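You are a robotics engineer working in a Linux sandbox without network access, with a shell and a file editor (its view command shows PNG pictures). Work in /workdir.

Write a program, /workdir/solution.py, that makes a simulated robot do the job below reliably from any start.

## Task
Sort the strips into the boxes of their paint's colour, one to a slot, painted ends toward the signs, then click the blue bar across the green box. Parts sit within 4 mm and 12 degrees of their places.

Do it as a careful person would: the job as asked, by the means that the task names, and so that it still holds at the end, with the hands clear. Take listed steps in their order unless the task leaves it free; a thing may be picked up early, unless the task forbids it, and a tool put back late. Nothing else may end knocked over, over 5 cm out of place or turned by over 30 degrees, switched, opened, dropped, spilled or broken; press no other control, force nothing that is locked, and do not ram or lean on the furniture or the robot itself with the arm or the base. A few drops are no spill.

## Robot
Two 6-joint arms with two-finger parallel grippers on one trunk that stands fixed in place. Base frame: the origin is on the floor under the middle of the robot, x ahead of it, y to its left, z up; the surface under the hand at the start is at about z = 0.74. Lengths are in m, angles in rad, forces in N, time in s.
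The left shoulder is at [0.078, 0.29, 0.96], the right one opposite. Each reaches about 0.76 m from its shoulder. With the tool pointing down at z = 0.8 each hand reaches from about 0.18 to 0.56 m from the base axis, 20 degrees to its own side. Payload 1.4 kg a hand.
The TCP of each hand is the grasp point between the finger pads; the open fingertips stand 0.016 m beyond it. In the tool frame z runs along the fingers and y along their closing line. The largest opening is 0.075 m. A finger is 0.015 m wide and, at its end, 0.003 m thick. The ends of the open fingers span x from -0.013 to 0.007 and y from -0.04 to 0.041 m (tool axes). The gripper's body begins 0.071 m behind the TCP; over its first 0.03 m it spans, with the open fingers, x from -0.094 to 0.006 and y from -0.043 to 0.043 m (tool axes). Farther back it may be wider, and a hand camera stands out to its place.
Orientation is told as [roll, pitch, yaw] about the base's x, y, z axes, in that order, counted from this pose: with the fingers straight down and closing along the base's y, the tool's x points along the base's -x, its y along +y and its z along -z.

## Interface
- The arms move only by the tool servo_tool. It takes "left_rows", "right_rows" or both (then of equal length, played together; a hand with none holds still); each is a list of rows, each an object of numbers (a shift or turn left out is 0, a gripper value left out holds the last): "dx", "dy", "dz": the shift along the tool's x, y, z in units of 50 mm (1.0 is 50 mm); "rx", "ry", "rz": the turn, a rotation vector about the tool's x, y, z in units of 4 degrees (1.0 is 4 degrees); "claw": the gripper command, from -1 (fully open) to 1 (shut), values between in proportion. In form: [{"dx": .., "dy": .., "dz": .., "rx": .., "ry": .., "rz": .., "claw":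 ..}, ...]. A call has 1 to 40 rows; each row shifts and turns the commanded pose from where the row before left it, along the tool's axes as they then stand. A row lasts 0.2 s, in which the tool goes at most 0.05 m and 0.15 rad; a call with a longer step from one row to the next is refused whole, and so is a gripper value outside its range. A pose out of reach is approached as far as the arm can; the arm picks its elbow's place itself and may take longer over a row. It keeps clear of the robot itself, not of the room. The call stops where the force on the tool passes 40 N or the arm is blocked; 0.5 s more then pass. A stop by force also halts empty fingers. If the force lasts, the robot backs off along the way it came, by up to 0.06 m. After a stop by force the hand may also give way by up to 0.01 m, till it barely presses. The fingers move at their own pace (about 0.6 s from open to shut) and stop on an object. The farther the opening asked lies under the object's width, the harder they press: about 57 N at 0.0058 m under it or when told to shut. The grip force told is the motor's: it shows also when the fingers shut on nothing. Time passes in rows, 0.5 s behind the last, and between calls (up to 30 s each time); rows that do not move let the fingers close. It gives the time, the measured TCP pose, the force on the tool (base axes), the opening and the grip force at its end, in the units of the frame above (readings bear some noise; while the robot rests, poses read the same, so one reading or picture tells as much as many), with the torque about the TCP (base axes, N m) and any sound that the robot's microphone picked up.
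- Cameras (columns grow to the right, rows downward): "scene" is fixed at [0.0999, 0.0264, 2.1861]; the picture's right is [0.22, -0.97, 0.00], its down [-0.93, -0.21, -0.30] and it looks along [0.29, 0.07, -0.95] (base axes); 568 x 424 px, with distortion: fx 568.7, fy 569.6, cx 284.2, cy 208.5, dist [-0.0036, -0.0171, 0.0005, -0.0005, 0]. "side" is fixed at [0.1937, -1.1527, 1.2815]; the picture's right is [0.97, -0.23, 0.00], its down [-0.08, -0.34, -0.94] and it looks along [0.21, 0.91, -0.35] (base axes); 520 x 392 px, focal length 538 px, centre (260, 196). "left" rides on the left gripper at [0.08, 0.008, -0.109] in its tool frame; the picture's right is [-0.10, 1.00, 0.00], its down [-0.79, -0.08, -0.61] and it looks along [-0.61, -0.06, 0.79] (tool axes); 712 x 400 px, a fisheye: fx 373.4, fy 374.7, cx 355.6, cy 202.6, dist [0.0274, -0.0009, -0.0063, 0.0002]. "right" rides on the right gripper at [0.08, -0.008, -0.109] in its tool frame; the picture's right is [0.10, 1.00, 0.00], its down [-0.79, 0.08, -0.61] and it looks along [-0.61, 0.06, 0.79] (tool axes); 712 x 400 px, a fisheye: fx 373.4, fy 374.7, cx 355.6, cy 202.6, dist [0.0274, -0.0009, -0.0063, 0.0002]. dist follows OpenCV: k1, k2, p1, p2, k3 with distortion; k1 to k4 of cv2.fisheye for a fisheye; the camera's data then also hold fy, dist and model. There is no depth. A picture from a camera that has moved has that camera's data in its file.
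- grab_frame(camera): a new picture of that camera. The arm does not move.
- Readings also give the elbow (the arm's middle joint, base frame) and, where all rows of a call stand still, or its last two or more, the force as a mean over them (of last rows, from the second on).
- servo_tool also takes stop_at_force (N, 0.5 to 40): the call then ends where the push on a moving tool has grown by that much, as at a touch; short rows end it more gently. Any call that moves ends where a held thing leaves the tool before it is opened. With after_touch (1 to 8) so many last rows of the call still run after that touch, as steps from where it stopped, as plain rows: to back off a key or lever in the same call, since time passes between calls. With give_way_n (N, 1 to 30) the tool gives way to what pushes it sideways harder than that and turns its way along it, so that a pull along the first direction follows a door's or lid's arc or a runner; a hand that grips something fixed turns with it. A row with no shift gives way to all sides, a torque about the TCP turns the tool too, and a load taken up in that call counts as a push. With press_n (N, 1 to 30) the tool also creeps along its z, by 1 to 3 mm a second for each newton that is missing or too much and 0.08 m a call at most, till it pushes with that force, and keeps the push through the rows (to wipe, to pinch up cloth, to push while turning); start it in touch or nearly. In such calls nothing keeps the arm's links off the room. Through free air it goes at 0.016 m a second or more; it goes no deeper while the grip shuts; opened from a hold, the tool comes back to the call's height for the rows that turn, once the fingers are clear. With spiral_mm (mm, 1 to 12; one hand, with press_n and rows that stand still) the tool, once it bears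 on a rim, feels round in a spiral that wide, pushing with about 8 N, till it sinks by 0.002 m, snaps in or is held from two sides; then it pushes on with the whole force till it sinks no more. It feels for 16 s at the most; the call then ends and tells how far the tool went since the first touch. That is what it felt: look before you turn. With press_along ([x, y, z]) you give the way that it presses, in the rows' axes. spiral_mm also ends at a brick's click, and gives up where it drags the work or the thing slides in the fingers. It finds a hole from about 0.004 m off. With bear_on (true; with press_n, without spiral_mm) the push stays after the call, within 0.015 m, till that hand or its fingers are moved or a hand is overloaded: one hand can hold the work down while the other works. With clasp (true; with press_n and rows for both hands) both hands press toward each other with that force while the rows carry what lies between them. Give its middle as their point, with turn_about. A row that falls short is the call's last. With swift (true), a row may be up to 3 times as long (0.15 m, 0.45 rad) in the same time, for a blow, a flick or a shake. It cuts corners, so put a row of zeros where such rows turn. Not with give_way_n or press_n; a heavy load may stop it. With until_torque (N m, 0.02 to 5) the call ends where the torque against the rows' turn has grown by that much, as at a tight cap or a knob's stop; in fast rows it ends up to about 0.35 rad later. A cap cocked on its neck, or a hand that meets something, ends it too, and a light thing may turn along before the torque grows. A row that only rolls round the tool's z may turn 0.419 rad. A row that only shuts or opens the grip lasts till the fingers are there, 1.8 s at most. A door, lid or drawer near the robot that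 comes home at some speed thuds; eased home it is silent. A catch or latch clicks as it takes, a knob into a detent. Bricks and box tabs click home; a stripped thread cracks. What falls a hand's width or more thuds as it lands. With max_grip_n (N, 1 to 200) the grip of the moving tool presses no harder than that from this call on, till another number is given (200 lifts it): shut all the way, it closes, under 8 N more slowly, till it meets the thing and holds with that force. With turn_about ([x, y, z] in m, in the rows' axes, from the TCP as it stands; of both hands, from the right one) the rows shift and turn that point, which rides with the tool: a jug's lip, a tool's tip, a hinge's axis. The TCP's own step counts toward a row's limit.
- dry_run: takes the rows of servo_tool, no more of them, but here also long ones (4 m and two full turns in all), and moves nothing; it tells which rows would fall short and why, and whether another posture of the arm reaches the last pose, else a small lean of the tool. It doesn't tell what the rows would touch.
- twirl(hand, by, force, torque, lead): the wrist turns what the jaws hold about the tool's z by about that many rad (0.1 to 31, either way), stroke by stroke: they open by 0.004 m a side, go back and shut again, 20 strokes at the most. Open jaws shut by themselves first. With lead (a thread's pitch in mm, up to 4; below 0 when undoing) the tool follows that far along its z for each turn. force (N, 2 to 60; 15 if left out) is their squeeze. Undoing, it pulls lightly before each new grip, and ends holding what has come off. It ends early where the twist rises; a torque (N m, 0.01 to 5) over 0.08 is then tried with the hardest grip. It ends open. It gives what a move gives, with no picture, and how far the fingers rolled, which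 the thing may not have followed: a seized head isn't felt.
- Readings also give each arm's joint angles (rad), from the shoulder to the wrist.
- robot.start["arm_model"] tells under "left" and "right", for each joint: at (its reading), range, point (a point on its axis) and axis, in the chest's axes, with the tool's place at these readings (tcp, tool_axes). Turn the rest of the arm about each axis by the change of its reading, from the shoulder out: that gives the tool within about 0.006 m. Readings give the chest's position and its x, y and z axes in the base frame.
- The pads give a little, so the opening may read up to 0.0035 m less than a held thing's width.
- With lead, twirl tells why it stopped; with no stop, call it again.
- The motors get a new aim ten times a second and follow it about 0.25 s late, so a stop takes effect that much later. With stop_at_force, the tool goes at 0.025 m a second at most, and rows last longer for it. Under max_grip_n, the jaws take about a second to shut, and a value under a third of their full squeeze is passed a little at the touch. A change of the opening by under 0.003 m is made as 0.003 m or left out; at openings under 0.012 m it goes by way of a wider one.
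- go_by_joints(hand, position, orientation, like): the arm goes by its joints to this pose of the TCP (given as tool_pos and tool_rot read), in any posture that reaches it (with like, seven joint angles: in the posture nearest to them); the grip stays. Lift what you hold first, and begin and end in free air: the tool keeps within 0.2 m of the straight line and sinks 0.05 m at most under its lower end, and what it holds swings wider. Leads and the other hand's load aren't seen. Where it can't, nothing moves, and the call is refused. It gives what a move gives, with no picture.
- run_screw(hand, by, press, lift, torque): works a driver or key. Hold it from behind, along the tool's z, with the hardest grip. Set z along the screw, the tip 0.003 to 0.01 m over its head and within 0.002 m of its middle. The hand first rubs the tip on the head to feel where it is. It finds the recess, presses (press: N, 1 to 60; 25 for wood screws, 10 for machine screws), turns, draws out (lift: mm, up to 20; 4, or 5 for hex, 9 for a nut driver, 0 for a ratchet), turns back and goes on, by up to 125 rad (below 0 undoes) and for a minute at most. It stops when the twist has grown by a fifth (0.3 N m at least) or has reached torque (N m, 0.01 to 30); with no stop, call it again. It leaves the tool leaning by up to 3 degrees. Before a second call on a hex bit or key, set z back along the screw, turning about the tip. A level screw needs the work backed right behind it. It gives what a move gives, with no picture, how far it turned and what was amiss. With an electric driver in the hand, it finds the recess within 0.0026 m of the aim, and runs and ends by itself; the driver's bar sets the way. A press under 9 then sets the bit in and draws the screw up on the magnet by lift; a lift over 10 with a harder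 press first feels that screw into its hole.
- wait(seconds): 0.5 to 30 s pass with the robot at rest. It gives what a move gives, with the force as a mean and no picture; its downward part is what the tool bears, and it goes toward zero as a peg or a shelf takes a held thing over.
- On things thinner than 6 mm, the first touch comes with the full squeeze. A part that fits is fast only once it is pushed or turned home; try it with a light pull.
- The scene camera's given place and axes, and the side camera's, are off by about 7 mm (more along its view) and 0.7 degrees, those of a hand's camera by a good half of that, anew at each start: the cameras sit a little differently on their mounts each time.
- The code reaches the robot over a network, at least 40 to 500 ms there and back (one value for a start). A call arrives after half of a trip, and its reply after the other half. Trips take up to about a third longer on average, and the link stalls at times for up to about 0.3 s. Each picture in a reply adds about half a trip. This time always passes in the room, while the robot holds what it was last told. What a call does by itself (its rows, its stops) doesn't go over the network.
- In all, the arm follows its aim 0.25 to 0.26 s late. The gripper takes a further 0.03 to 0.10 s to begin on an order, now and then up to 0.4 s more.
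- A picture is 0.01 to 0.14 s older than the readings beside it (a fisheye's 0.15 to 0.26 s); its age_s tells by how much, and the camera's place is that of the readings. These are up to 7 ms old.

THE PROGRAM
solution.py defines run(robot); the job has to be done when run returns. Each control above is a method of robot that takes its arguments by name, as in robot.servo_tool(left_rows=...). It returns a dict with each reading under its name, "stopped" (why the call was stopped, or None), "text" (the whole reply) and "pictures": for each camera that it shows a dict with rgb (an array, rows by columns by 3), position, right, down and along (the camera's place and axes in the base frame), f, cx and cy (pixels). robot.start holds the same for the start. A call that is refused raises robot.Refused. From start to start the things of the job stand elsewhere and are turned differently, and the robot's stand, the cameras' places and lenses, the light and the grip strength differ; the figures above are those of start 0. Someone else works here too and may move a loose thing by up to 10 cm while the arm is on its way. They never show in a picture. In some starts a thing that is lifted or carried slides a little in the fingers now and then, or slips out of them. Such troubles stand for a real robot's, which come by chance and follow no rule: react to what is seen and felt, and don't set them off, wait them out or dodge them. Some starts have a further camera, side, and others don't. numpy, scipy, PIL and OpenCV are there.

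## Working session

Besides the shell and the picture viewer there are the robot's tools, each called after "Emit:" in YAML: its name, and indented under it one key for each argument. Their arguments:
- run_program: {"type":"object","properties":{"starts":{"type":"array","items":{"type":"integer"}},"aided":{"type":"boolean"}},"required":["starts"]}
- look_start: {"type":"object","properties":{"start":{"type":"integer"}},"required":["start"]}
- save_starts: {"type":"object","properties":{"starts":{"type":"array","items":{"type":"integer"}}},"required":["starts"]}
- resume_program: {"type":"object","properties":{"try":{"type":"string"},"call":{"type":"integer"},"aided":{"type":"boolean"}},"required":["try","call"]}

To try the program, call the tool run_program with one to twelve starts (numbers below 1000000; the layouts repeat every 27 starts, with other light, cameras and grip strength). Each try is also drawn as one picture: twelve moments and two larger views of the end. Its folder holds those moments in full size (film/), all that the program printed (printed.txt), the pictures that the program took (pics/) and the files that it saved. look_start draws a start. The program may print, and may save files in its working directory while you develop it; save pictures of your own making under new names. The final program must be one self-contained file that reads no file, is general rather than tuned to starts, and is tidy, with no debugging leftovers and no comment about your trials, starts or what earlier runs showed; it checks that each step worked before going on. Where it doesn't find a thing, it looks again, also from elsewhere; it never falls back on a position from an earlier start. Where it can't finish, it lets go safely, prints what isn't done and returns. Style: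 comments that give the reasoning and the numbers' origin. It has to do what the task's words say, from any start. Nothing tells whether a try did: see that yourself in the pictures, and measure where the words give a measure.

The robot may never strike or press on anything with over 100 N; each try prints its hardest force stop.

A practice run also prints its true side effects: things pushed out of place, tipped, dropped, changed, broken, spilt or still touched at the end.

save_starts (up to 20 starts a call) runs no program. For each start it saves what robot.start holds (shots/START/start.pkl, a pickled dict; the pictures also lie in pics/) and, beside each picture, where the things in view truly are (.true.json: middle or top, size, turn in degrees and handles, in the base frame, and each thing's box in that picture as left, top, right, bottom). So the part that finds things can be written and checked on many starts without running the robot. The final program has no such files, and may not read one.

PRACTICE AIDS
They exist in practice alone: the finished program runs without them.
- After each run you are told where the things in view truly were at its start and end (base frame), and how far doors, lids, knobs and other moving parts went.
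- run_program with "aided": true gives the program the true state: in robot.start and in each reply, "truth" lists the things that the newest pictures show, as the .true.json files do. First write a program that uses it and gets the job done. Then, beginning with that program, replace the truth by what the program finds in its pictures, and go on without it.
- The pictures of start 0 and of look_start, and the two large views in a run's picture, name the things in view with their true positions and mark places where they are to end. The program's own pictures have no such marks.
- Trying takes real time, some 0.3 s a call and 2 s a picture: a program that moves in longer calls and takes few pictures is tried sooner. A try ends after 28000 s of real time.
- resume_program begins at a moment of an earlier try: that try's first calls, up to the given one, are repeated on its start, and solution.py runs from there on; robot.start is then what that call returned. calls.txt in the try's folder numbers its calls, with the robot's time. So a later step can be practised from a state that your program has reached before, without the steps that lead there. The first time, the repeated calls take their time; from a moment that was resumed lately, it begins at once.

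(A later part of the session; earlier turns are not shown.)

```bash
cd /workdir && cat src/e_job.py
```

```text
# ---------------------------------------------------------------------------------- the table

LEAST_TILT = 20 * DEG  # from here on the camera sees both combs
MOST_TILT = 39 * DEG  # the camera then hangs 20 mm above the fingertips
COMBS = np.array([[-COMB, 0, 0], [COMB, 0, 0]]) * MM


def hold(back, depth, tilt, roll=0.0):
    """The tool in a long thing's frame: the fingertips are so far before and below its middle."""
    return turn(roll) @ shift(-back, 0, -depth) @ tilted(tilt) @ shift(*-TIP)


def withdrawn(thing, grip, by):
    """The tool drawn back from its grip, across the thing and along the fingers' faces."""
    way = np.cross([1, 0, 0], grip[:3, 1])
    return thing @ shift(*by * way * np.sign(way[2])) @ grip


class Table:
    """What stands where, and the moves that strips and bar have in common."""

    def __init__(self, robot):
        self.robot = robot
        self.arms = [Arm(robot, "left"), Arm(robot, "right")]
        self.working = None
        self.sightings = []  # (arm, joint angles, pose seen from the tool, whether of the boxes)
        self.boxes = {}  # the boxes' pose as each arm last saw it
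        self.rack = {}  # the pose of each arm's rack
        self.waiting = {}  # for each arm: y of a rack slot -> (colour, painted end points ahead)
        self.placed = {}  # y of a box slot -> colour

    @property
    def holder(self):
        return next((arm for arm in self.arms if arm.held is not None), None)

    def park(self, arm):
        arm.rise()
        arm.travel(shift(0.25, 0.46 * arm.side, 0.98) @ tilted(0), opening=WIDE_OPEN, rest=1)

    def use(self, arm):
        """One arm works at a time, the other waits at its side."""
        if self.working not in (None, arm):
            self.park(self.working)
        self.working = arm

    def back_off(self):
        """After a step that went wrong: straight up, slowly."""
        if self.working is not None:
            with suppress(Trouble):
                self.working.rise(speed=0.06)

    # ------------------------------------------------------------------------------ finding

    def overviews(self, arm):
        """Pictures of the table: from the scene camera, then from the hand held high."""
        self.use(None)
        view = View(self.robot.grab_frame(camera="scene")["pictures"]["scene"])
        if self.sightings:
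            # Its given pose is off by 20 mm on the table; the known boxes mend that to 4 mm.
            boxes = self.boxes[self.sightings[-1][0]]
            seen, share = fit(view, boxes_shape(), boxes, spread([20, 20, 12], [0.01, 0.01, 0.7]))
            note('scene', share, to_step(inverse(boxes) @ seen) * 1000)
            if share > 0.6:
                view.camera = boxes @ inverse(seen) @ view.camera
        yield view
        self.use(arm)
        for x, y, z, yaw, tilt in ((0.38, 0.25, 1.02, 0.2, 0.45), (0.38, 0.15, 1.02, -0.4, 0.45),
                                   (0.46, 0.3, 1.02, 0, 0.45), (0.3, 0.12, 0.9, -0.5, -0.2)):
            arm.travel(shift(x, y * arm.side, z) @ turn(yaw=yaw * arm.side) @ tilted(tilt))
            yield arm.look()

    def look_from(self, arm, frame, back, aside, height, yaw=0.0):
        """Look at a thing from this place in its frame, or the nearest one in reach."""
        self.use(arm)
        for nearer, tilt in product(np.arange(0, 0.4, 0.01), (20, 25, 30, 35)):
            tool = (frame @ shift(0, aside, height) @ turn(yaw=yaw) @ shift(-back - nearer)
                    @ tilted(tilt * DEG))
            if arm.ease(tool) > 0.12:
                arm.rise()
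                arm.travel(tool, opening=WIDE_OPEN)
                return arm.look()
        raise Trouble("a thing lies out of sight")

    def survey(self):
        for arm in self.arms:
            self.park(arm)
        for arm in self.arms[::-1]:
            self.find_boxes(arm)
            self.find_rack(arm)
        colours = [colour for rack in self.waiting.values() for colour, _ in rack.values()]
        if any(colours.count(colour) > count for colour, (_, count) in BOXES.items()):
            raise Trouble("there are more strips of one colour than slots")

    def find_boxes(self, arm):
        for overview in self.overviews(arm):
            boxes, score = spot(overview, BOX_PATCHES, 25, np.arange(-12, 13, 3) * DEG, (0.2, 0.9, -0.5, 0.5))
            boxes = self.boxes[arm] = raised(boxes, BOX_FOOT * MM)
            note('boxes', boxes[:2, 3] * 1000, score)
            if score < 0.15:
                continue
            # The dark fingers show best against the boxes.
            view = self.look_from(arm, boxes, 0.07, 0.02 * arm.side, 0.11, -0.5 * arm.side)
            if not arm.find_mount(view):
                continue
            first, first_share = search(view, boxes_shape(), boxes, 0.8)
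            sighting = (arm, arm.angles, inverse(arm.tool) @ first, True)
            second, share = search(self.look_from(arm, boxes, 0.06, 0.15 * arm.side, 0.09), boxes_shape(), first, 0.8)
            note('boxes seen', first_share, share)
            if min(first_share, share) > 0.7:
                self.sightings += [sighting, (arm, arm.angles, inverse(arm.tool) @ second, True)]
                return self.calibrate()
        raise Trouble("the boxes are not found")

    def find_rack(self, arm):
        """Find the rack on the arm's side and, the first time, read its strips' paint."""
        shape = rack_shape(self.waiting.get(arm, RACK_SLOTS))
        area = (0.2, 0.8, *sorted([self.boxes[arm][1, 3] + 0.1 * arm.side, 0.8 * arm.side]))
        for overview in self.overviews(arm):
            rack, score = spot(overview, RACK_PATCHES, 15, np.arange(-45, 45, 3) * DEG, area)
            rack = rack @ shift(15 * MM)  # the brown base reaches farther back than ahead
            note('rack', rack[:2, 3] * 1000, heading(rack) / DEG, score)
            if score < 0.1:
                continue
            sightings, paint = [], 0
            for aside, height in ((0, 0.14), (-0.022, 0.10), (0.022, 0.10), (0, 0.10)):
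                view = self.look_from(arm, rack, 0.05, aside, height)
                rack, share = search(view, shape, rack, 0.92)
                note('rack seen', share)
                # A fit that is one slot off finds up to 0.85 of the edges.
                if share > 0.88:
                    sightings.append((arm, arm.angles, inverse(arm.tool) @ rack, False))
                    paint = paint + paint_seen(view, rack)
            if len(sightings) < 2:
                continue
            if arm not in self.waiting:
                second, first = np.sort(paint.reshape(8, 6))[:, -2:].T
                note(first, second)
                if (first < 3 * second + 4).any():
                    continue
                self.waiting[arm] = {y: paint_named(votes) for y, votes in zip(RACK_SLOTS, paint)}
                note(''.join(c[0].upper() if a else c[0] for c, a in self.waiting[arm].values()))
            self.sightings += sightings
            return self.calibrate()
        raise Trouble(f"the {arm.name} rack is not found")

    def calibrate(self):
        """Find the joint offsets with which the boxes keep one place and all things lie level."""
        boxes = next(iter(self.boxes.values()))
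        boxes = shift(*boxes[:2, 3], TABLE + BOX_FOOT * MM) @ turn(yaw=heading(boxes))

        def misses(values):
            fixed = boxes @ shift(*values[12:14]) @ turn(yaw=values[14])
            parts = [values[:12] / 0.04, values[12:] / 0.02]
            for arm, angles, relative, is_boxes in self.sightings:
                offsets = values[:12].reshape(2, 6)[self.arms.index(arm)]
                seen = tool_for(angles + offsets, arm.side) @ relative
                if is_boxes:
                    parts.append(to_step(inverse(fixed) @ seen) / spread(1.5, 0.25))
                else:
                    parts.append([(seen[2, 3] - TABLE) / MM, *seen[:2, 2] / (0.25 * DEG)])
            return np.concatenate(parts)

        result = least_squares(misses, np.zeros(15), loss="soft_l1")
        note('joints', result.x * 1000, np.sqrt(np.mean(result.fun ** 2)))
        for arm, offsets in zip(self.arms, result.x[:12].reshape(2, 6)):
            arm.offsets = offsets
        for arm, angles, relative, is_boxes in self.sightings:
            seen = tool_for(angles + arm.offsets, arm.side) @ relative
            (self.boxes if is_boxes else self.rack)[arm] = seen

    def see_boxes(self, arm, view):
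        """A right fit finds 0.8 of the edges or more, a wrong one under 0.45."""
        for doubt in (spread(4, 0.8), spread(8, 1.5)):
            boxes, share = fit(view, boxes_shape(self.placed), self.boxes[arm], doubt)
            note('boxes', share, to_step(inverse(self.boxes[arm]) @ boxes) * 1000)
            if share > 0.6:
                self.boxes[arm] = boxes
                return boxes
        raise Trouble("the boxes are not seen")

    # ------------------------------------------------------------------------------ handling

    def obstacles(self, arm, margin=0.0):
        """The poses and blocks of the boxes, the racks and the robot's body."""
        things = [(self.boxes[arm], BOX_BULK), (np.eye(4), BODY_BULK),
                  *((rack, RACK_BULK) for rack in self.rack.values())]
        return [(frame, bulk + [[-margin], [margin]]) for frame, bulk in things]

    def room(self, arm, points):
        """How far each point lies from the nearest obstacle."""
        return np.min([clearance(frame, bulk, points) for frame, bulk in self.obstacles(arm)], 0)

    def hand_room(self, arm, tool, opening=35 * MM):
        """The hand's clearance; only the fingers may come near the table."""
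        centres, radii = hand_balls(tool, opening)
        over_table = (centres[..., 2] - radii - TABLE)[..., -len(BODY_BALLS):]
        return np.minimum((self.room(arm, centres) - radii).min(-1), over_table.min(-1))

    def reach_for(self, arm, thing, grip, see, opening, hover):
        """Bring the open fingers round a thing, after lining them up just above it.

        see(view, guess) finds the thing's pose.  Returns that pose and the last view.
        """
        self.use(arm)
        arm.rise()
        arm.travel(raised(withdrawn(thing, grip, hover), 20 * MM), opening=opening, rest=0)
        points, along = [TIP, TIP - [0.04, 0, 0]], thing @ turn(roll=np.arcsin(grip[2, 1]))
        # Along the thing, across it and in depth.  Sideways the fingers have 4 mm to spare.
        for height, slack in ((hover, np.array([8, 2.5, 8]) * MM), (0, np.array([3, 1.3, 2]) * MM)):
            for _ in range(4):
                goal = withdrawn(thing, grip, height)
                if arm.ease(goal) < -0.045:
                    raise Moved("a thing lies out of reach")
                arm.move(goal, speed=0.05)
                arm.settle(goal, points, slack, along, tries=3)
                view = arm.look()
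                thing = see(view, thing)
                miss = abs(arm.miss(withdrawn(thing, grip, height), points, along))
                note('at', height * 1000, miss.ravel() * 1000)
                if (miss < slack).all():
                    break
            else:
                if miss[:, 1].max() > 4 * MM:
                    raise Trouble("the fingers do not line up")
        return thing, view

    def free_place(self, arm, taker, grip, height):
        """A pose on the bare table before the boxes where arm can put down what it holds, and
        taker can take it with this grip."""
        line = np.linspace([-0.1, 0, 0], [0.1, 0, 0], 9)
        boxes, best = self.boxes[arm], (None, 0)
        for x, y, yaw in product(np.arange(-0.26, -0.13, 0.02), np.arange(-0.3, 0.31, 0.03),
                                 np.arange(0, 360, 15) * DEG):
            place = shift(boxes[0, 3] + x, boxes[1, 3] + y, TABLE + height) @ turn(yaw=yaw)
            points = carry(place, line)
            # The table reaches 0.33 m before the boxes' middle.  1 mm of room counts as 0.012 rad.
            room = min(*self.room(arm, points), *(points[:, 0] - boxes[0, 3] + 0.34))
            merit = 12 * (room - 0.025)
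            for mover, tool in ((arm, place @ inverse(arm.held)), (taker, place @ grip)):
                if merit > best[1]:
                    merit = min(merit, mover.ease(tool), mover.ease(raised(tool, 0.08)),
                                20 * (self.hand_room(arm, tool) - 0.008))
            if merit > best[1]:
                best = (place, merit)
        if best[0] is None:
            raise Trouble("there is no free place on the table")
        note('free place', best[0][:2, 3] * 1000, heading(best[0]) / DEG, best[1])
        return best[0]

    def put_down(self, taker, grip):
        """Set what is held on the table for taker and its grip, and say where it stands."""
        arm = self.holder
        height = BAR_MIDDLE if arm.opening > 10 * MM else STRIP_HEIGHT / 2
        place = self.free_place(arm, taker, grip, height * MM)
        tool, width = place @ inverse(arm.held), arm.opening
        arm.lift()
        arm.travel(raised(tool, 25 * MM), rest=0)
        arm.move(raised(tool, 4 * MM), speed=0.05, rest=1)
        if not arm.press(10, 24 * MM):  # this also swings a slanting thing flat
            raise Trouble("the table is not felt")
        arm.relax()
        stands, grip = arm.tool @ arm.held, inverse(arm.held)
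        note('stands', to_step(inverse(place) @ stands) * 1000, arm.force)
        arm.held = None
        # Fingers that are 2 mm away on each side keep a wobbling strip from tipping over.
        arm.grip(width + 5 * MM)
        arm.grip(max(24 * MM, width + 10 * MM))
        arm.move(withdrawn(stands, grip, 25 * MM), speed=0.05, rest=0)
        return raised(levelled(stands), place[2, 3] - stands[2, 3])
```

```bash
cd /workdir && cat src/f_strips.py src/h_run.py
```

```text
# ---------------------------------------------------------------------------------- the strips

GRIP_OPENING = 14 * MM  # in a comb the neighbours stand 21 mm away, and a finger is 7 mm thick


def strip_grip(tilt):
    """The fingertips reach to 1 mm above the strip's lower edge, between its middle and the near
    comb: from there the camera has the near end in view."""
    return hold(32 * MM, 5 * MM, tilt)


class Strips:
    def __init__(self, table):
        self.table = table

    def sort(self):
        """In the order of the instruction board.  Strips that face the wrong way come last in each
        rack: they get the inner slots, where the other arm may be the better one."""
        waiting = self.table.waiting
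        for colour, arm, ahead in product(BOXES, self.table.arms, (True, False)):
            for slot in [y for y, paint in waiting[arm].items() if paint == (colour, ahead)]:
                self.sort_one(arm, slot)

    def sort_one(self, arm, rack_slot):
        table = self.table
        colour, ahead = table.waiting[arm][rack_slot]
        slot = max((y for y in BOX_SLOTS[colour] if y not in table.placed), key=lambda y: y * arm.side)
        tilts = {other: least_tilt(other, table.boxes[other] @ shift(0, slot * MM, (RIM + 12) * MM))
                 for other in table.arms}
        # Passing a strip over is worth 14 degrees of tilt, unless it has to be put down anyway.
        placer = min(tilts, key=lambda other: tilts[other] + (other is not arm) * (14 if ahead else 1) * DEG)
        if tilts[placer] > MOST_TILT:
            raise Trouble(f"a {colour} slot is out of reach")
        note('=====', arm.name, colour, ahead, slot, placer.name, tilts[placer] / DEG)
        grip, ready = strip_grip(tilts[placer]), ahead and placer is arm
        self.pick(arm, rack_slot, tilts[placer] if ready else LEAST_TILT)
        for _ in range(8):
            try:
                if not ready:
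                    # Standing the strip on the table and taking it anew turns it round, passes it
                    # to the other arm, or mends a grip that has slid.
                    standing = table.put_down(placer, grip) if table.holder else self.find(placer)
                    ready = self.take_up(standing, placer, grip)
                if ready:
                    self.place(placer, slot)
                    table.placed[slot] = colour
                    return
            except Trouble as trouble:
                note('TROUBLE', repr(trouble))
                ready = False
                table.back_off()
        raise Trouble(f"a {colour} strip does not go into its slot")

    def pick(self, arm, slot, tilt):
        """Take a strip out of the arm's rack."""
        table = self.table
        paint = table.waiting[arm][slot]
        in_rack = shift(0, slot * MM, RACK_SEAT * MM)
        facing = np.eye(4) if paint[1] else HALF_TURN

        def see(view, _):
            shape = rack_shape(table.waiting[arm])
            rack, share = best_in_row(view, shape, fit(view, shape, table.rack[arm], spread(4, 0.8)))
            note('rack', share, to_step(inverse(table.rack[arm]) @ rack) * 1000)
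            moved = np.linalg.norm((rack - table.rack[arm])[:3, 3]) > 8 * MM
            if share < (0.88 if moved else 0.6):
                raise Moved("the rack is not where it was")
            table.rack[arm] = rack
            return rack @ in_rack

        for _ in range(4):
            strip = table.rack[arm] @ in_rack
            grip = strip_grip(min(max(tilt, least_tilt(arm, strip)), MOST_TILT))
            try:
                strip, view = table.reach_for(arm, strip, grip, see, GRIP_OPENING, 20 * MM)
                self.take(arm, strip @ facing, view)
                break
            except Trouble as trouble:
                note('TROUBLE', repr(trouble))
                arm.grip(GRIP_OPENING)
                table.find_rack(arm)
        else:
            raise Trouble(f"a {paint[0]} strip cannot be taken from its rack")
        del table.waiting[arm][slot]

    def take(self, arm, strip, view):
        """Shut the fingers on the strip that this view shows between them."""
        offset, plainness = near_end(view, strip)
        note('end', offset * 1000, plainness)
        if plainness > 0.18 and (inverse(strip) @ arm.tool)[0, 3] < 0:
            strip = strip @ shift(offset)
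        arm.held = inverse(arm.tool) @ strip
        arm.grip(0)

    def find(self, arm):
        """Look for a strip that stands on the bare table.  Clutter scores under 0.2."""
        table = self.table
        for view in table.overviews(arm):
            view.screens = table.obstacles(arm, 8 * MM)
            strip, score = spot(view, STRIP_PATCHES, STRIP_HEIGHT, np.arange(0, 180, 2) * DEG,
                                (0.15, table.boxes[arm][0, 3] + 0.12, -0.6, 0.7))
            note('spot strip', strip[:2, 3] * 1000, heading(strip) / DEG, score)
            if score > 0.28:
                strip = raised(strip, STRIP_HEIGHT / 2 * MM)
                return strip @ painted_way(view, strip)
        raise Trouble("a strip is lost")

    def take_up(self, standing, placer, wanted):
        """Take a strip from the table: with the grip that is wanted, or else in any way, so that
        it can be put in a better place.  Says whether it is held as wanted."""
        table, shape = self.table, strip_shape(ends=True)
        ways = [(placer, standing, wanted)] + [
            (arm, standing @ facing, strip_grip(tilt * DEG))
            for tilt, arm, facing in product((20, 30, 38, 10, 0), table.arms, (np.eye(4), HALF_TURN))]
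        for arm, strip, grip in ways:
            if arm.ease(strip @ grip) > 0 and table.hand_room(arm, strip @ grip) > 5 * MM:
                break
        else:
            raise Trouble("a strip lies out of reach")

        def see(view, guess):
            """A fit that is off lengthwise finds up to 0.8 of the edges."""
            facing, best = painted_way(view, guess), (None, 0)
            for along, aside in product((0, 15, -15, 30, -30), (0, -9, 9)):
                start = guess @ shift(along * MM, aside * MM) @ facing
                best = best_of([best, fit(view, shape, start, spread([7, 4, 1], [0.1, 1, 2]))])
                if best[1] > 0.95:
                    break
            note('standing', best[1], along, aside, to_step(inverse(standing) @ best[0]) * 1000 if best[1] else None)
            if best[1] < 0.82:
                raise Moved("the strip does not stand where it was")
            return best[0] @ facing

        strip, _ = table.reach_for(arm, strip, raised(grip, 4 * MM), see, 30 * MM, 18 * MM)
        # Seen from above, a lone strip's height is uncertain.  Fingertips on the table settle it,
        # and its near end then tells where it stands lengthwise.
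        if not arm.press(4):
            raise Trouble("the table is not felt")
        view = arm.look()
        facing = painted_way(view, strip)
        for _ in range(3):
            strip = strip @ shift(z=carry(inverse(strip) @ arm.tool, TIP)[2] + STRIP_HEIGHT / 2 * MM)
            if facing is not HALF_TURN:
                strip = strip @ shift(near_end(view, strip, 12)[0])
            strip, share = refine(view, shape, strip @ facing, strip @ facing, spread([1, 2, 0.05], [0.1, 1, 1]))
            strip = strip @ facing
            note('touched', share, to_step(inverse(standing) @ strip) * 1000)
        if share < 0.7:
            raise Moved("the strip is not between the fingers")
        self.take(arm, strip @ facing, view)
        return grip is wanted and facing is not HALF_TURN

    def see_held(self, arm, view):
        """Correct the held strip's pose: it twists a little as the pads take it.

        The camera looks along the strip, so it can't tell a slide from a swing between the pads.
        Both move the near end in the picture, though.
        """
        guess = arm.tool @ arm.held
        strip, share = fit(view, strip_shape(), guess, spread([0.01, 1, 0.01], [0.01, 0.01, 0.8]))
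        offset, plainness = near_end(view, strip)
        note('held', share, to_step(inverse(guess) @ strip)[[1, 5]] * 1000, offset * 1000, plainness)
        if share < 0.4 or (abs(offset) > 1.3 * MM and plainness > 0.18):
            raise Trouble("the strip has moved in the fingers")
        arm.held = inverse(arm.tool) @ strip

    def place(self, arm, slot):
        """Put the held strip into a slot.

        The box is only 4 mm longer than the strip.  So the near end, which the camera sees, dips
        in first, well clear of its wall; then the strip draws back to that wall, which leaves the
        same room for the far end.
        """
        table = self.table

        def at(x, height, slope=3.5 * DEG):
            """The tool with the lower corner of the strip's near end at this height."""
            corner = shift(-HALF_STRIP * MM, 0, -STRIP_HEIGHT / 2 * MM)
            return (table.boxes[arm] @ shift((x - HALF_STRIP) * MM, slot * MM, height * MM)
                    @ turn(pitch=-slope) @ inverse(corner) @ inverse(arm.held))

        def look():
            view = arm.look()
            table.see_boxes(arm, view)
            self.see_held(arm, view)

        def miss(*where):
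            return arm.miss(at(*where), carry(arm.held, COMBS), table.boxes[arm])

        arm.lift()
        arm.travel(at(-25, 72), rest=0)
        arm.move(at(-4, RIM + 10), speed=0.07)
        for _ in range(3):
            look()
            arm.move(at(2.3, RIM + 4), speed=0.04)
            arm.settle(at(2.3, RIM + 4), carry(arm.held, COMBS), np.array([1.2, 2, 2]) * MM)
            arm.move(at(2.3, RIM - 4), at(-1.5, RIM - 6), speed=0.025, free=False)
            for _ in range(6):
                look()
                off = miss(-1.5, RIM - 6)
                note('steer', off.ravel() * 1000, arm.force)
                if (abs(off[:, 1]) < 1 * MM).all() and off[0, 0] < 1.2 * MM:
                    break
                arm.move(at(-1.5, RIM - 6), speed=0.03, free=arm.force[2] < 3)
            arm.move(at(-1.5, RIM - 14), at(-1, BOX_SEAT - 6.5, 0), speed=0.02, free=False)
            table.see_boxes(arm, arm.look())
            off = miss(-1, BOX_SEAT - 6, 0)
            note('seat', off.ravel() * 1000, arm.force)
            if off[0, 2] < 4.5 * MM:  # in a slot's mouth it would hang 5 to 9 mm high
                return self.release(arm, slot)
            arm.move(raised(arm.tool, 10 * MM), at(0, RIM + 8), speed=0.04)
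        raise Trouble("the strip does not go in")

    def release(self, arm, slot):
        """Let go and look from aside; a strip that is not down in both combs is taken again."""
        arm.relax()
        tool, held, arm.held = arm.tool, arm.held, None
        arm.grip(GRIP_OPENING - 2 * MM)
        arm.move(raised(tool, 25 * MM), speed=0.05, rest=0)
        arm.move(shift(0, 0.04 * arm.side, 50 * MM) @ tool, speed=0.1)
        view = arm.look()
        seat = self.table.see_boxes(arm, view) @ shift(0, slot * MM, BOX_SEAT * MM)
        share = Crossings(view, strip_shape(), seat, 3).share(1.5)
        note('seated', share)
        if share < 0.75:
            arm.move(raised(tool, 30 * MM), tool, speed=0.04, free=False)
            arm.held = held
            arm.grip(0)
            raise Trouble("the strip is not seated")


def least_tilt(arm, strip):
    """Leaning the fingers ahead lengthens the arm's reach."""
    for tilt in np.arange(LEAST_TILT, MOST_TILT, 2 * DEG):
        if arm.ease(strip @ strip_grip(tilt)) > 0:
            return tilt
    return np.inf


# ---------------------------------------------------------------------------------- the job

def run(robot):
    table = Table(robot)
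    try:
        table.survey()
        Strips(table).sort()
        Bar(table).fit()
        print(f"Done: {len(table.placed)} strips are in their slots and the bar has clicked in.")
    except (Trouble, robot.Refused) as trouble:
        print(f"Not done, because {trouble}: {len(table.placed)} strips are in their slots, "
              "the others are not, and the bar has not clicked in.")
        note('GIVE UP', repr(trouble))
        table.back_off()
        with suppress(Trouble, robot.Refused):
            if table.holder:
                table.put_down(table.holder, inverse(table.holder.held))
    with suppress(Trouble, robot.Refused):
        table.use(None)
    robot.grab_frame(camera="scene")
```

```bash
cd /workdir && cat src/g_bar.py
```

```text
# ---------------------------------------------------------------------------------- the bar

BAR_OPENING = 35 * MM  # 4 mm to each side of the beam's diagonal


def bar_grip(back, tilt, roll=0.0):
    """The fingertips go 6 mm past the beam's middle, or until the lower one is 1 mm above the
    table."""
    lower = BAR_OPENING / 2 + 2.5 * MM
    depth = min(6 * MM, ((BAR_MIDDLE - 1) * MM - lower * abs(np.sin(roll))) / np.cos(roll))
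    return hold(back, depth, tilt, roll)


def see_bar(view, guess, doubt):
    """Find the bar with all else blacked out.  That blurs its outline by a pixel, which is 5 mm
    in range, so the picture itself has the last word."""
    bar, blue_share = fit(view.only_blue(), bar_shape(), guess, doubt)
    bar, share = refine(view, bar_shape(), bar, guess, doubt, (3, 2, 2))
    note('bar', blue_share, share, to_step(inverse(guess) @ bar) * 1000, bar[:3, 3] * 1000)
    return bar, min(blue_share, share)


class Bar:
    def __init__(self, table):
        self.table = table
        self.tried = None  # the poses of bar and tool in the last try to bring it nearer
        self.failed = []  # the tool's poses in the tries that did not work out
        back, tilt, roll = np.array(list(product((30, 45, 60, 70, 80, 88), (4, 12, 20, 26, 30, 33, 36, 39),
                                                 range(-42, 43, 3)))).T
        self.grips = np.array(list(map(bar_grip, back * MM, tilt * DEG, roll * DEG)))
        self.hovers = np.array([withdrawn(np.eye(4), grip, 20 * MM) for grip in self.grips])
        self.costs = abs(roll) + back / 8 + abs(tilt - 20) / 3
        self.dbg = np.c_[back, tilt, roll]

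    def fit(self):
        """A bar that can't be gripped as its notches demand is first brought to a better place."""
        table = self.table
        placer, grip, roll = self.plan_place()
        for _ in range(20):
            try:
                if table.holder:
                    table.put_down(placer, grip)
                bar = self.find()
                for facing in (bar, bar @ HALF_TURN):
                    tool = facing @ grip
                    if placer.ease(tool) > 0 and table.hand_room(placer, tool) > 8 * MM:
                        self.take(placer, facing, grip)
                        snaps = placer.snaps
                        self.lay(placer, roll)
                        return self.click(placer, snaps)
                self.bring_nearer(bar)
            except Trouble as trouble:
                note('TROUBLE', repr(trouble))
                table.back_off()
        raise Trouble("the bar does not get into its place")

    def find(self):
        """From above, for the signs hide it from a hand.  It stands on the table or on a box."""
        table, yaws = self.table, np.arange(0, 180, 2) * DEG
        for view in (view for arm in table.arms for view in table.overviews(arm)):
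            for on_box, height in ((False, BAR_MIDDLE), (True, BOX_FOOT + BAR_SEAT + 4)):
                bar, score = spot(view, BAR_PATCHES, height, yaws, (0.15, 0.95, -0.7, 0.8))
                note('spot', bar[:3, 3] * 1000, heading(bar) / DEG, score)
                if (table.room(table.arms[0], bar[:3, 3]) < 0) == on_box:
                    bar, share = see_bar(view, raised(bar, height * MM), spread([5, 5, 0.1], [0.01, 0.01, 3]))
                    if share > 0.55:
                        return bar
        raise Trouble("the bar is not found")

    def best_grip(self, bar):
        """The best way to take the bar up: its cost, the arm, the bar's pose and the grip.

        The cost counts degrees of roll; 1 mm of room short of 14 adds 8, 1 mm of reach short of 5
        adds 4.  Under 60 is good, over 130 the hand would run into a sign.
        """
        best = (np.inf, None, None, None)
        for arm, facing in product(self.table.arms, (bar, bar @ HALF_TURN)):
            ease = arm.ease(facing @ self.grips)
            near = np.flatnonzero(ease > -0.03)
            tools = facing @ np.stack([self.grips[near], self.hovers[near]])
            room = self.table.hand_room(arm, tools).min(0)
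            room += bar[2, 3] - TABLE - BAR_MIDDLE * MM  # on a box, the fingers may dip into it
            costs = self.costs[near] + 8 * (14 - room / MM).clip(0) + 400 * (0.05 - ease[near]).clip(0)
            costs += self.setbacks(tools[0])
            if costs.min(initial=np.inf) < best[0]:
                best = (costs.min(), arm, facing, self.grips[near[costs.argmin()]])
                self.why = (arm.name, self.dbg[near[costs.argmin()]], round(room[costs.argmin()] * 1000), round(ease[near[costs.argmin()]], 2))
        return best

    def best_stroke(self, bar, step, count):
        """The best way to draw the bar by up to so many steps: its cost, the arm, the tool's first
        pose and the number of steps.

        A shut fingertip on its top reaches 50 mm farther than a grip, and fits between the signs.
        """
        leans = np.array([turn(yaw=aside * DEG) @ tilted(lean * DEG) @ turn(yaw=spin * DEG) @ shift(*-TIP)
                          for aside, lean, spin in product((-30, -15, 0, 15, 30), range(8, 66, 3), range(-105, 106, 15))])
        best = (np.inf, None, None, 0)
        for arm, along in product(self.table.arms, np.arange(-80, 81, 20) * MM):
            tools = arm.facing(bar @ shift(along, 0, BEAM * MM)) @ leans
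            risks = np.zeros(len(tools))
            for done in range(count + 1):
                moved = shift(*done * step) @ tools
                ease, room = arm.ease(moved), self.table.hand_room(arm, moved, 0)
                risks = np.maximum(risks, 5 * (14 - room / MM).clip(0) + 200 * (0.05 - ease).clip(0))
                free = (ease > -0.03) & (room > 4 * MM)
                if not free.any():
                    break
                tools, risks = tools[free], risks[free]
                costs = risks + self.setbacks(tools) + 15 * np.log(count / max(done, 1))
                if done >= 2 and costs.min() < best[0]:
                    best = (costs.min(), arm, tools[costs.argmin()], done)
                    self.why_drag = (arm.name, along * 1000, done, count, round(risks[costs.argmin()]), np.round(best[2][:3, 2], 2), np.round(best[2][:3, 0], 2))
        return best

    def setbacks(self, tools):
        """An added cost for each try from a like pose that left the bar where it was."""
        return sum(30 * (abs(tools - failed).max((1, 2)) < 0.15) for failed in self.failed)

    def bring_nearer(self, bar):
        """Take the bar up if there is a good grip, else drag it toward a place that has one.

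        It is 24 mm high and 22 mm wide: drawn over 25 degrees off its length, it might tip over.
        """
        table = self.table
        if self.tried is not None and np.linalg.norm((self.tried[0] - bar)[:2, 3]) < 12 * MM:
            self.failed.append(self.tried[1])
        cost, *fetch = self.best_grip(bar)
        note('plan', cost, self.why if cost < 1e9 else None)
        goals = []
        for end, veer in product((0, 180), range(-24, 25, 12)) if cost > 60 else ():
            step = (bar @ turn(yaw=(end + veer) * DEG))[:3, 0] * 20 * MM
            for count in range(2, 17, 2):
                goal = shift(*count * step) @ bar
                if table.room(table.arms[0], carry(goal, np.linspace(*BAR_ENDS, 9))).min() < 15 * MM:
                    break
                goals.append((self.best_grip(goal)[0] + 2 * count + abs(veer) / 4, step, count))
        best = (cost - 10 if cost < 130 else np.inf, None)
        for goal_cost, step, count in sorted(goals, key=lambda goal: goal[0])[:8]:
            if goal_cost < min(best[0], 130):
                stroke_cost, arm, start, count = self.best_stroke(bar, step, count)
                if goal_cost + stroke_cost < best[0]:
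                    best = (goal_cost + stroke_cost, arm, start, step, count)
                    why = (goal_cost, stroke_cost, np.round(step * 1000), self.why_drag)
        if best[1] is not None:
            note('drag plan', *why)
            self.tried = (bar, best[2])
            self.drag(bar, *best[1:])
        elif cost < 130:
            self.tried = (bar, fetch[1] @ fetch[2])
            self.fetch(*fetch)
        else:
            raise Trouble("the bar lies out of reach")

    def see_lying(self, arm, view, found, last):
        """Where a sign hides the bar, the last look has to do."""
        view.screens = self.table.obstacles(arm, 2 * MM)[:1]
        if len(bar_shape().seen(view, last)) < 50:
            return last
        bar, share = see_bar(view, found, spread([3, 5, 2], [0.01, 0.6, 2]))
        if share < 0.55:
            raise Moved("the bar is not where it was")
        return bar

    def drag(self, found, arm, start, step, count):
        self.table.use(arm)
        arm.travel(raised(start, 25 * MM), opening=0)
        bar = found
        for height in (14, 5):
            bar = self.see_lying(arm, arm.look(), found, bar)
            touch = raised(shift(*(bar - found)[:3, 3]) @ start, height * MM)
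            arm.move(touch, speed=0.04)
        arm.settle(touch, [TIP], 2 * MM)
        # The bar follows a finger that bears on it with 2 N.
        touch, bearing = raised(touch, -6 * MM), arm.bearing(3.5)
        arm.move(touch, speed=0.02, free=False, rest=0)
        arm.follow([touch], rest=3, free=False, bearing=bearing)
        note('drag off', to_step(inverse(start) @ arm.tool) * 1000, (arm.tool - start)[:3, 3] * 1000, arm.force)
        for _ in range(count):
            last, touch = touch, shift(*step) @ touch
            arm.follow(between(last, touch, 7 * MM, 1), rest=1, free=False, bearing=bearing)
            note('dragged', to_step(inverse(touch) @ arm.tool)[3:] * 1000, (arm.tool - touch)[:3, 3] * 1000, arm.force)
            if (abs(arm.miss(touch, [TIP])) > np.array([15, 15, 8]) * MM).any():  # caught, or slid off
                break
        arm.relax()
        arm.lift()

    def fetch(self, arm, bar, grip):
        self.take(arm, bar, grip)
        # Nearer the shoulder, and with no sign in the way, the camera shows how it is held.
        arm.travel(arm.facing(arm.tool) @ shift(-0.13, 0, 0.08) @ inverse(arm.facing(arm.tool)) @ arm.tool)
        self.see_held(arm, arm.look(), spread([4, 2, 2], [4, 2, 2]))

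    def take(self, arm, found, grip):
        """Take the bar from the table.  A rolled hand holds the beam by two opposite edges, which
        lie so low that the lower finger has to feel for the table."""
        def see(view, last):
            return self.see_lying(arm, view, found, last)

        bar, _ = self.table.reach_for(arm, found, raised(grip, 3 * MM), see, BAR_OPENING, 20 * MM)
        if abs(grip[2, 1]) > np.sin(15 * DEG):
            arm.press(5, 14 * MM, (bar @ grip - withdrawn(bar, grip, 1))[:3, 3])
            bar = see(arm.look(), bar)
        # If the upper finger misses its edge, the lower one only nudges the bar by 4 mm.
        arm.grip(18.5 * MM, rest=4)
        note('shut', arm.opening * 1000, arm.reply[arm.name + '_grasp_force'])
        if arm.opening < 20 * MM:
            arm.grip(BAR_OPENING)
            raise Trouble("the fingers have missed the bar")
        arm.held = inverse(arm.tool) @ bar
        arm.held[1, 3] = 0  # the fingers centre it
        arm.grip(0)
        arm.lift()

    def see_held(self, arm, view, doubt):
        guess = arm.tool @ arm.held
        if arm.opening < 22.5 * MM:  # the beam lies flat against the pads
            guess = guess @ turn(roll=np.arcsin(arm.held[1, 2]) * np.sign(arm.held[1, 1]))
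        for widen in (1, 4):
            bar, share = see_bar(view, guess, widen * doubt)
            if share > 0.6:
                arm.held = inverse(arm.tool) @ bar
                return
        raise Trouble("the bar has moved in the fingers")

    def seat(self, arm):
        return self.table.boxes[arm] @ shift(z=BAR_SEAT * MM) @ turn(yaw=-arm.side * np.pi / 2)

    def plan_place(self):
        """The arm, grip and roll with which the bar reaches its notches most nearly level."""
        options = []
        for arm, back, tilt, roll in product(self.table.arms, (40, 55, 70), (22, 30, 36), range(-24, 25, 2)):
            tool = self.seat(arm) @ turn(roll * DEG) @ bar_grip(back * MM, tilt * DEG)
            ease = min(arm.ease(tool), arm.ease(raised(tool, 0.02)))
            if ease > 0.03:
                cost = abs(roll) + back / 15 + tilt / 8 - arm.side - 10 * min(ease, 0.3)
                options.append((cost, arm, back, tilt, roll, ease))
        if not options:
            raise Trouble("the notches are out of reach")
        _, arm, back, tilt, roll, ease = min(options, key=lambda option: option[0])
        note('place plan', arm.name, back, tilt, roll, ease)
        return arm, bar_grip(back * MM, tilt * DEG), roll * DEG

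    def lay(self, arm, roll):
        """Lay the bar into the green box's notches.

        Its legs straddle the box with 2 mm of play.  So the near leg goes down first, clear of its
        wall, and is brought up against it.  The notches leave as little: a bar that has landed
        on the rim drops into them when the loosened fingers stroke it from side to side.
        """
        def at(x, height, slope=5 * DEG):
            """The tool with the bar's near end this far along and above its seat."""
            end = shift(-HALF_BAR * MM)
            return (self.seat(arm) @ shift(x * MM, 0, height * MM) @ end @ turn(roll, -slope)
                    @ inverse(end) @ inverse(arm.held))

        def look():
            """How far the near end lies above its seat."""
            view = arm.look()
            self.see_held(arm, view, spread([2, 1, 1], [2, 1, 1]))
            view.hide_blue()
            self.table.see_boxes(arm, view)
            note('off', (carry(inverse(self.seat(arm)) @ arm.tool @ arm.held, BAR_ENDS) - BAR_ENDS).ravel() / MM, arm.force)
            return carry(inverse(self.seat(arm)) @ arm.tool @ arm.held, BAR_ENDS[0])[2]

        arm.travel(at(0, 45), rest=0)
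        arm.move(at(-3, 30), speed=0.05)
        look()
        for _ in range(3):
            arm.move(raised(arm.tool, max(0, (at(-3, 20) - arm.tool)[2, 3])), at(-3, 22), speed=0.05)
            look()
            arm.move(at(-3, 19), speed=0.04)
            arm.settle(at(-3, 19), carry(arm.held, BAR_ENDS), np.array([1.3, 2, 3]) * MM, self.seat(arm))
            arm.move(at(-3, 0), speed=0.02, free=False)
            if look() < 5 * MM:  # a leg that stands on the wall holds it 7 mm up
                break
        arm.move(at(4.5, 1), at(4, 0, 0), speed=0.02, free=False)
        arm.relax()
        level, arm.held = at(1, 3, 0), None
        arm.grip(28 * MM)
        across = self.seat(arm)[:3, 1] * 5.5 * MM
        arm.move(shift(*across) @ level, shift(*-across) @ level, level, speed=0.02, free=False)
        arm.grip(BAR_OPENING)
        arm.move(raised(arm.tool, 30 * MM), speed=0.05, rest=0)

    def click(self, arm, snaps):
        """Press the bar's middle with the shut fingertips until it snaps, which takes 12 N."""
        def above(height):
            top = arm.facing(raised(self.seat(arm), (BEAM + height) * MM))
            return top @ tilted(tilt) @ shift(*-TIP)

        for tilt in np.arange(20, 46, 2) * DEG:
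            if arm.ease(above(0)) > 0.1:
                break
        for _ in range(3):
            if arm.snaps > snaps:
                return
            arm.travel(above(60), opening=0, rest=4)
            view = arm.look()
            plain = copy(view)
            plain.blind = view.blind.copy()
            plain.hide_blue()
            self.table.see_boxes(arm, plain)
            bar, share = see_bar(view, self.seat(arm), spread([1.5, 2, 3], [3, 1.5, 0.7]))
            off = carry(inverse(self.seat(arm)) @ bar, BAR_ENDS) - BAR_ENDS
            note('lies', off.ravel() / MM)
            if share < 0.55 or abs(off).max() > 4 * MM:
                raise Trouble("the bar does not lie in its notches")
            arm.move(above(8), speed=0.05)
            arm.settle(above(6), [TIP], 2 * MM)
            arm.press(28, 34 * MM, step=2 * MM)
            arm.relax()
            arm.move(above(30), speed=0.05, rest=0)
        if arm.snaps == snaps:
            raise Trouble("the bar does not snap in")
```

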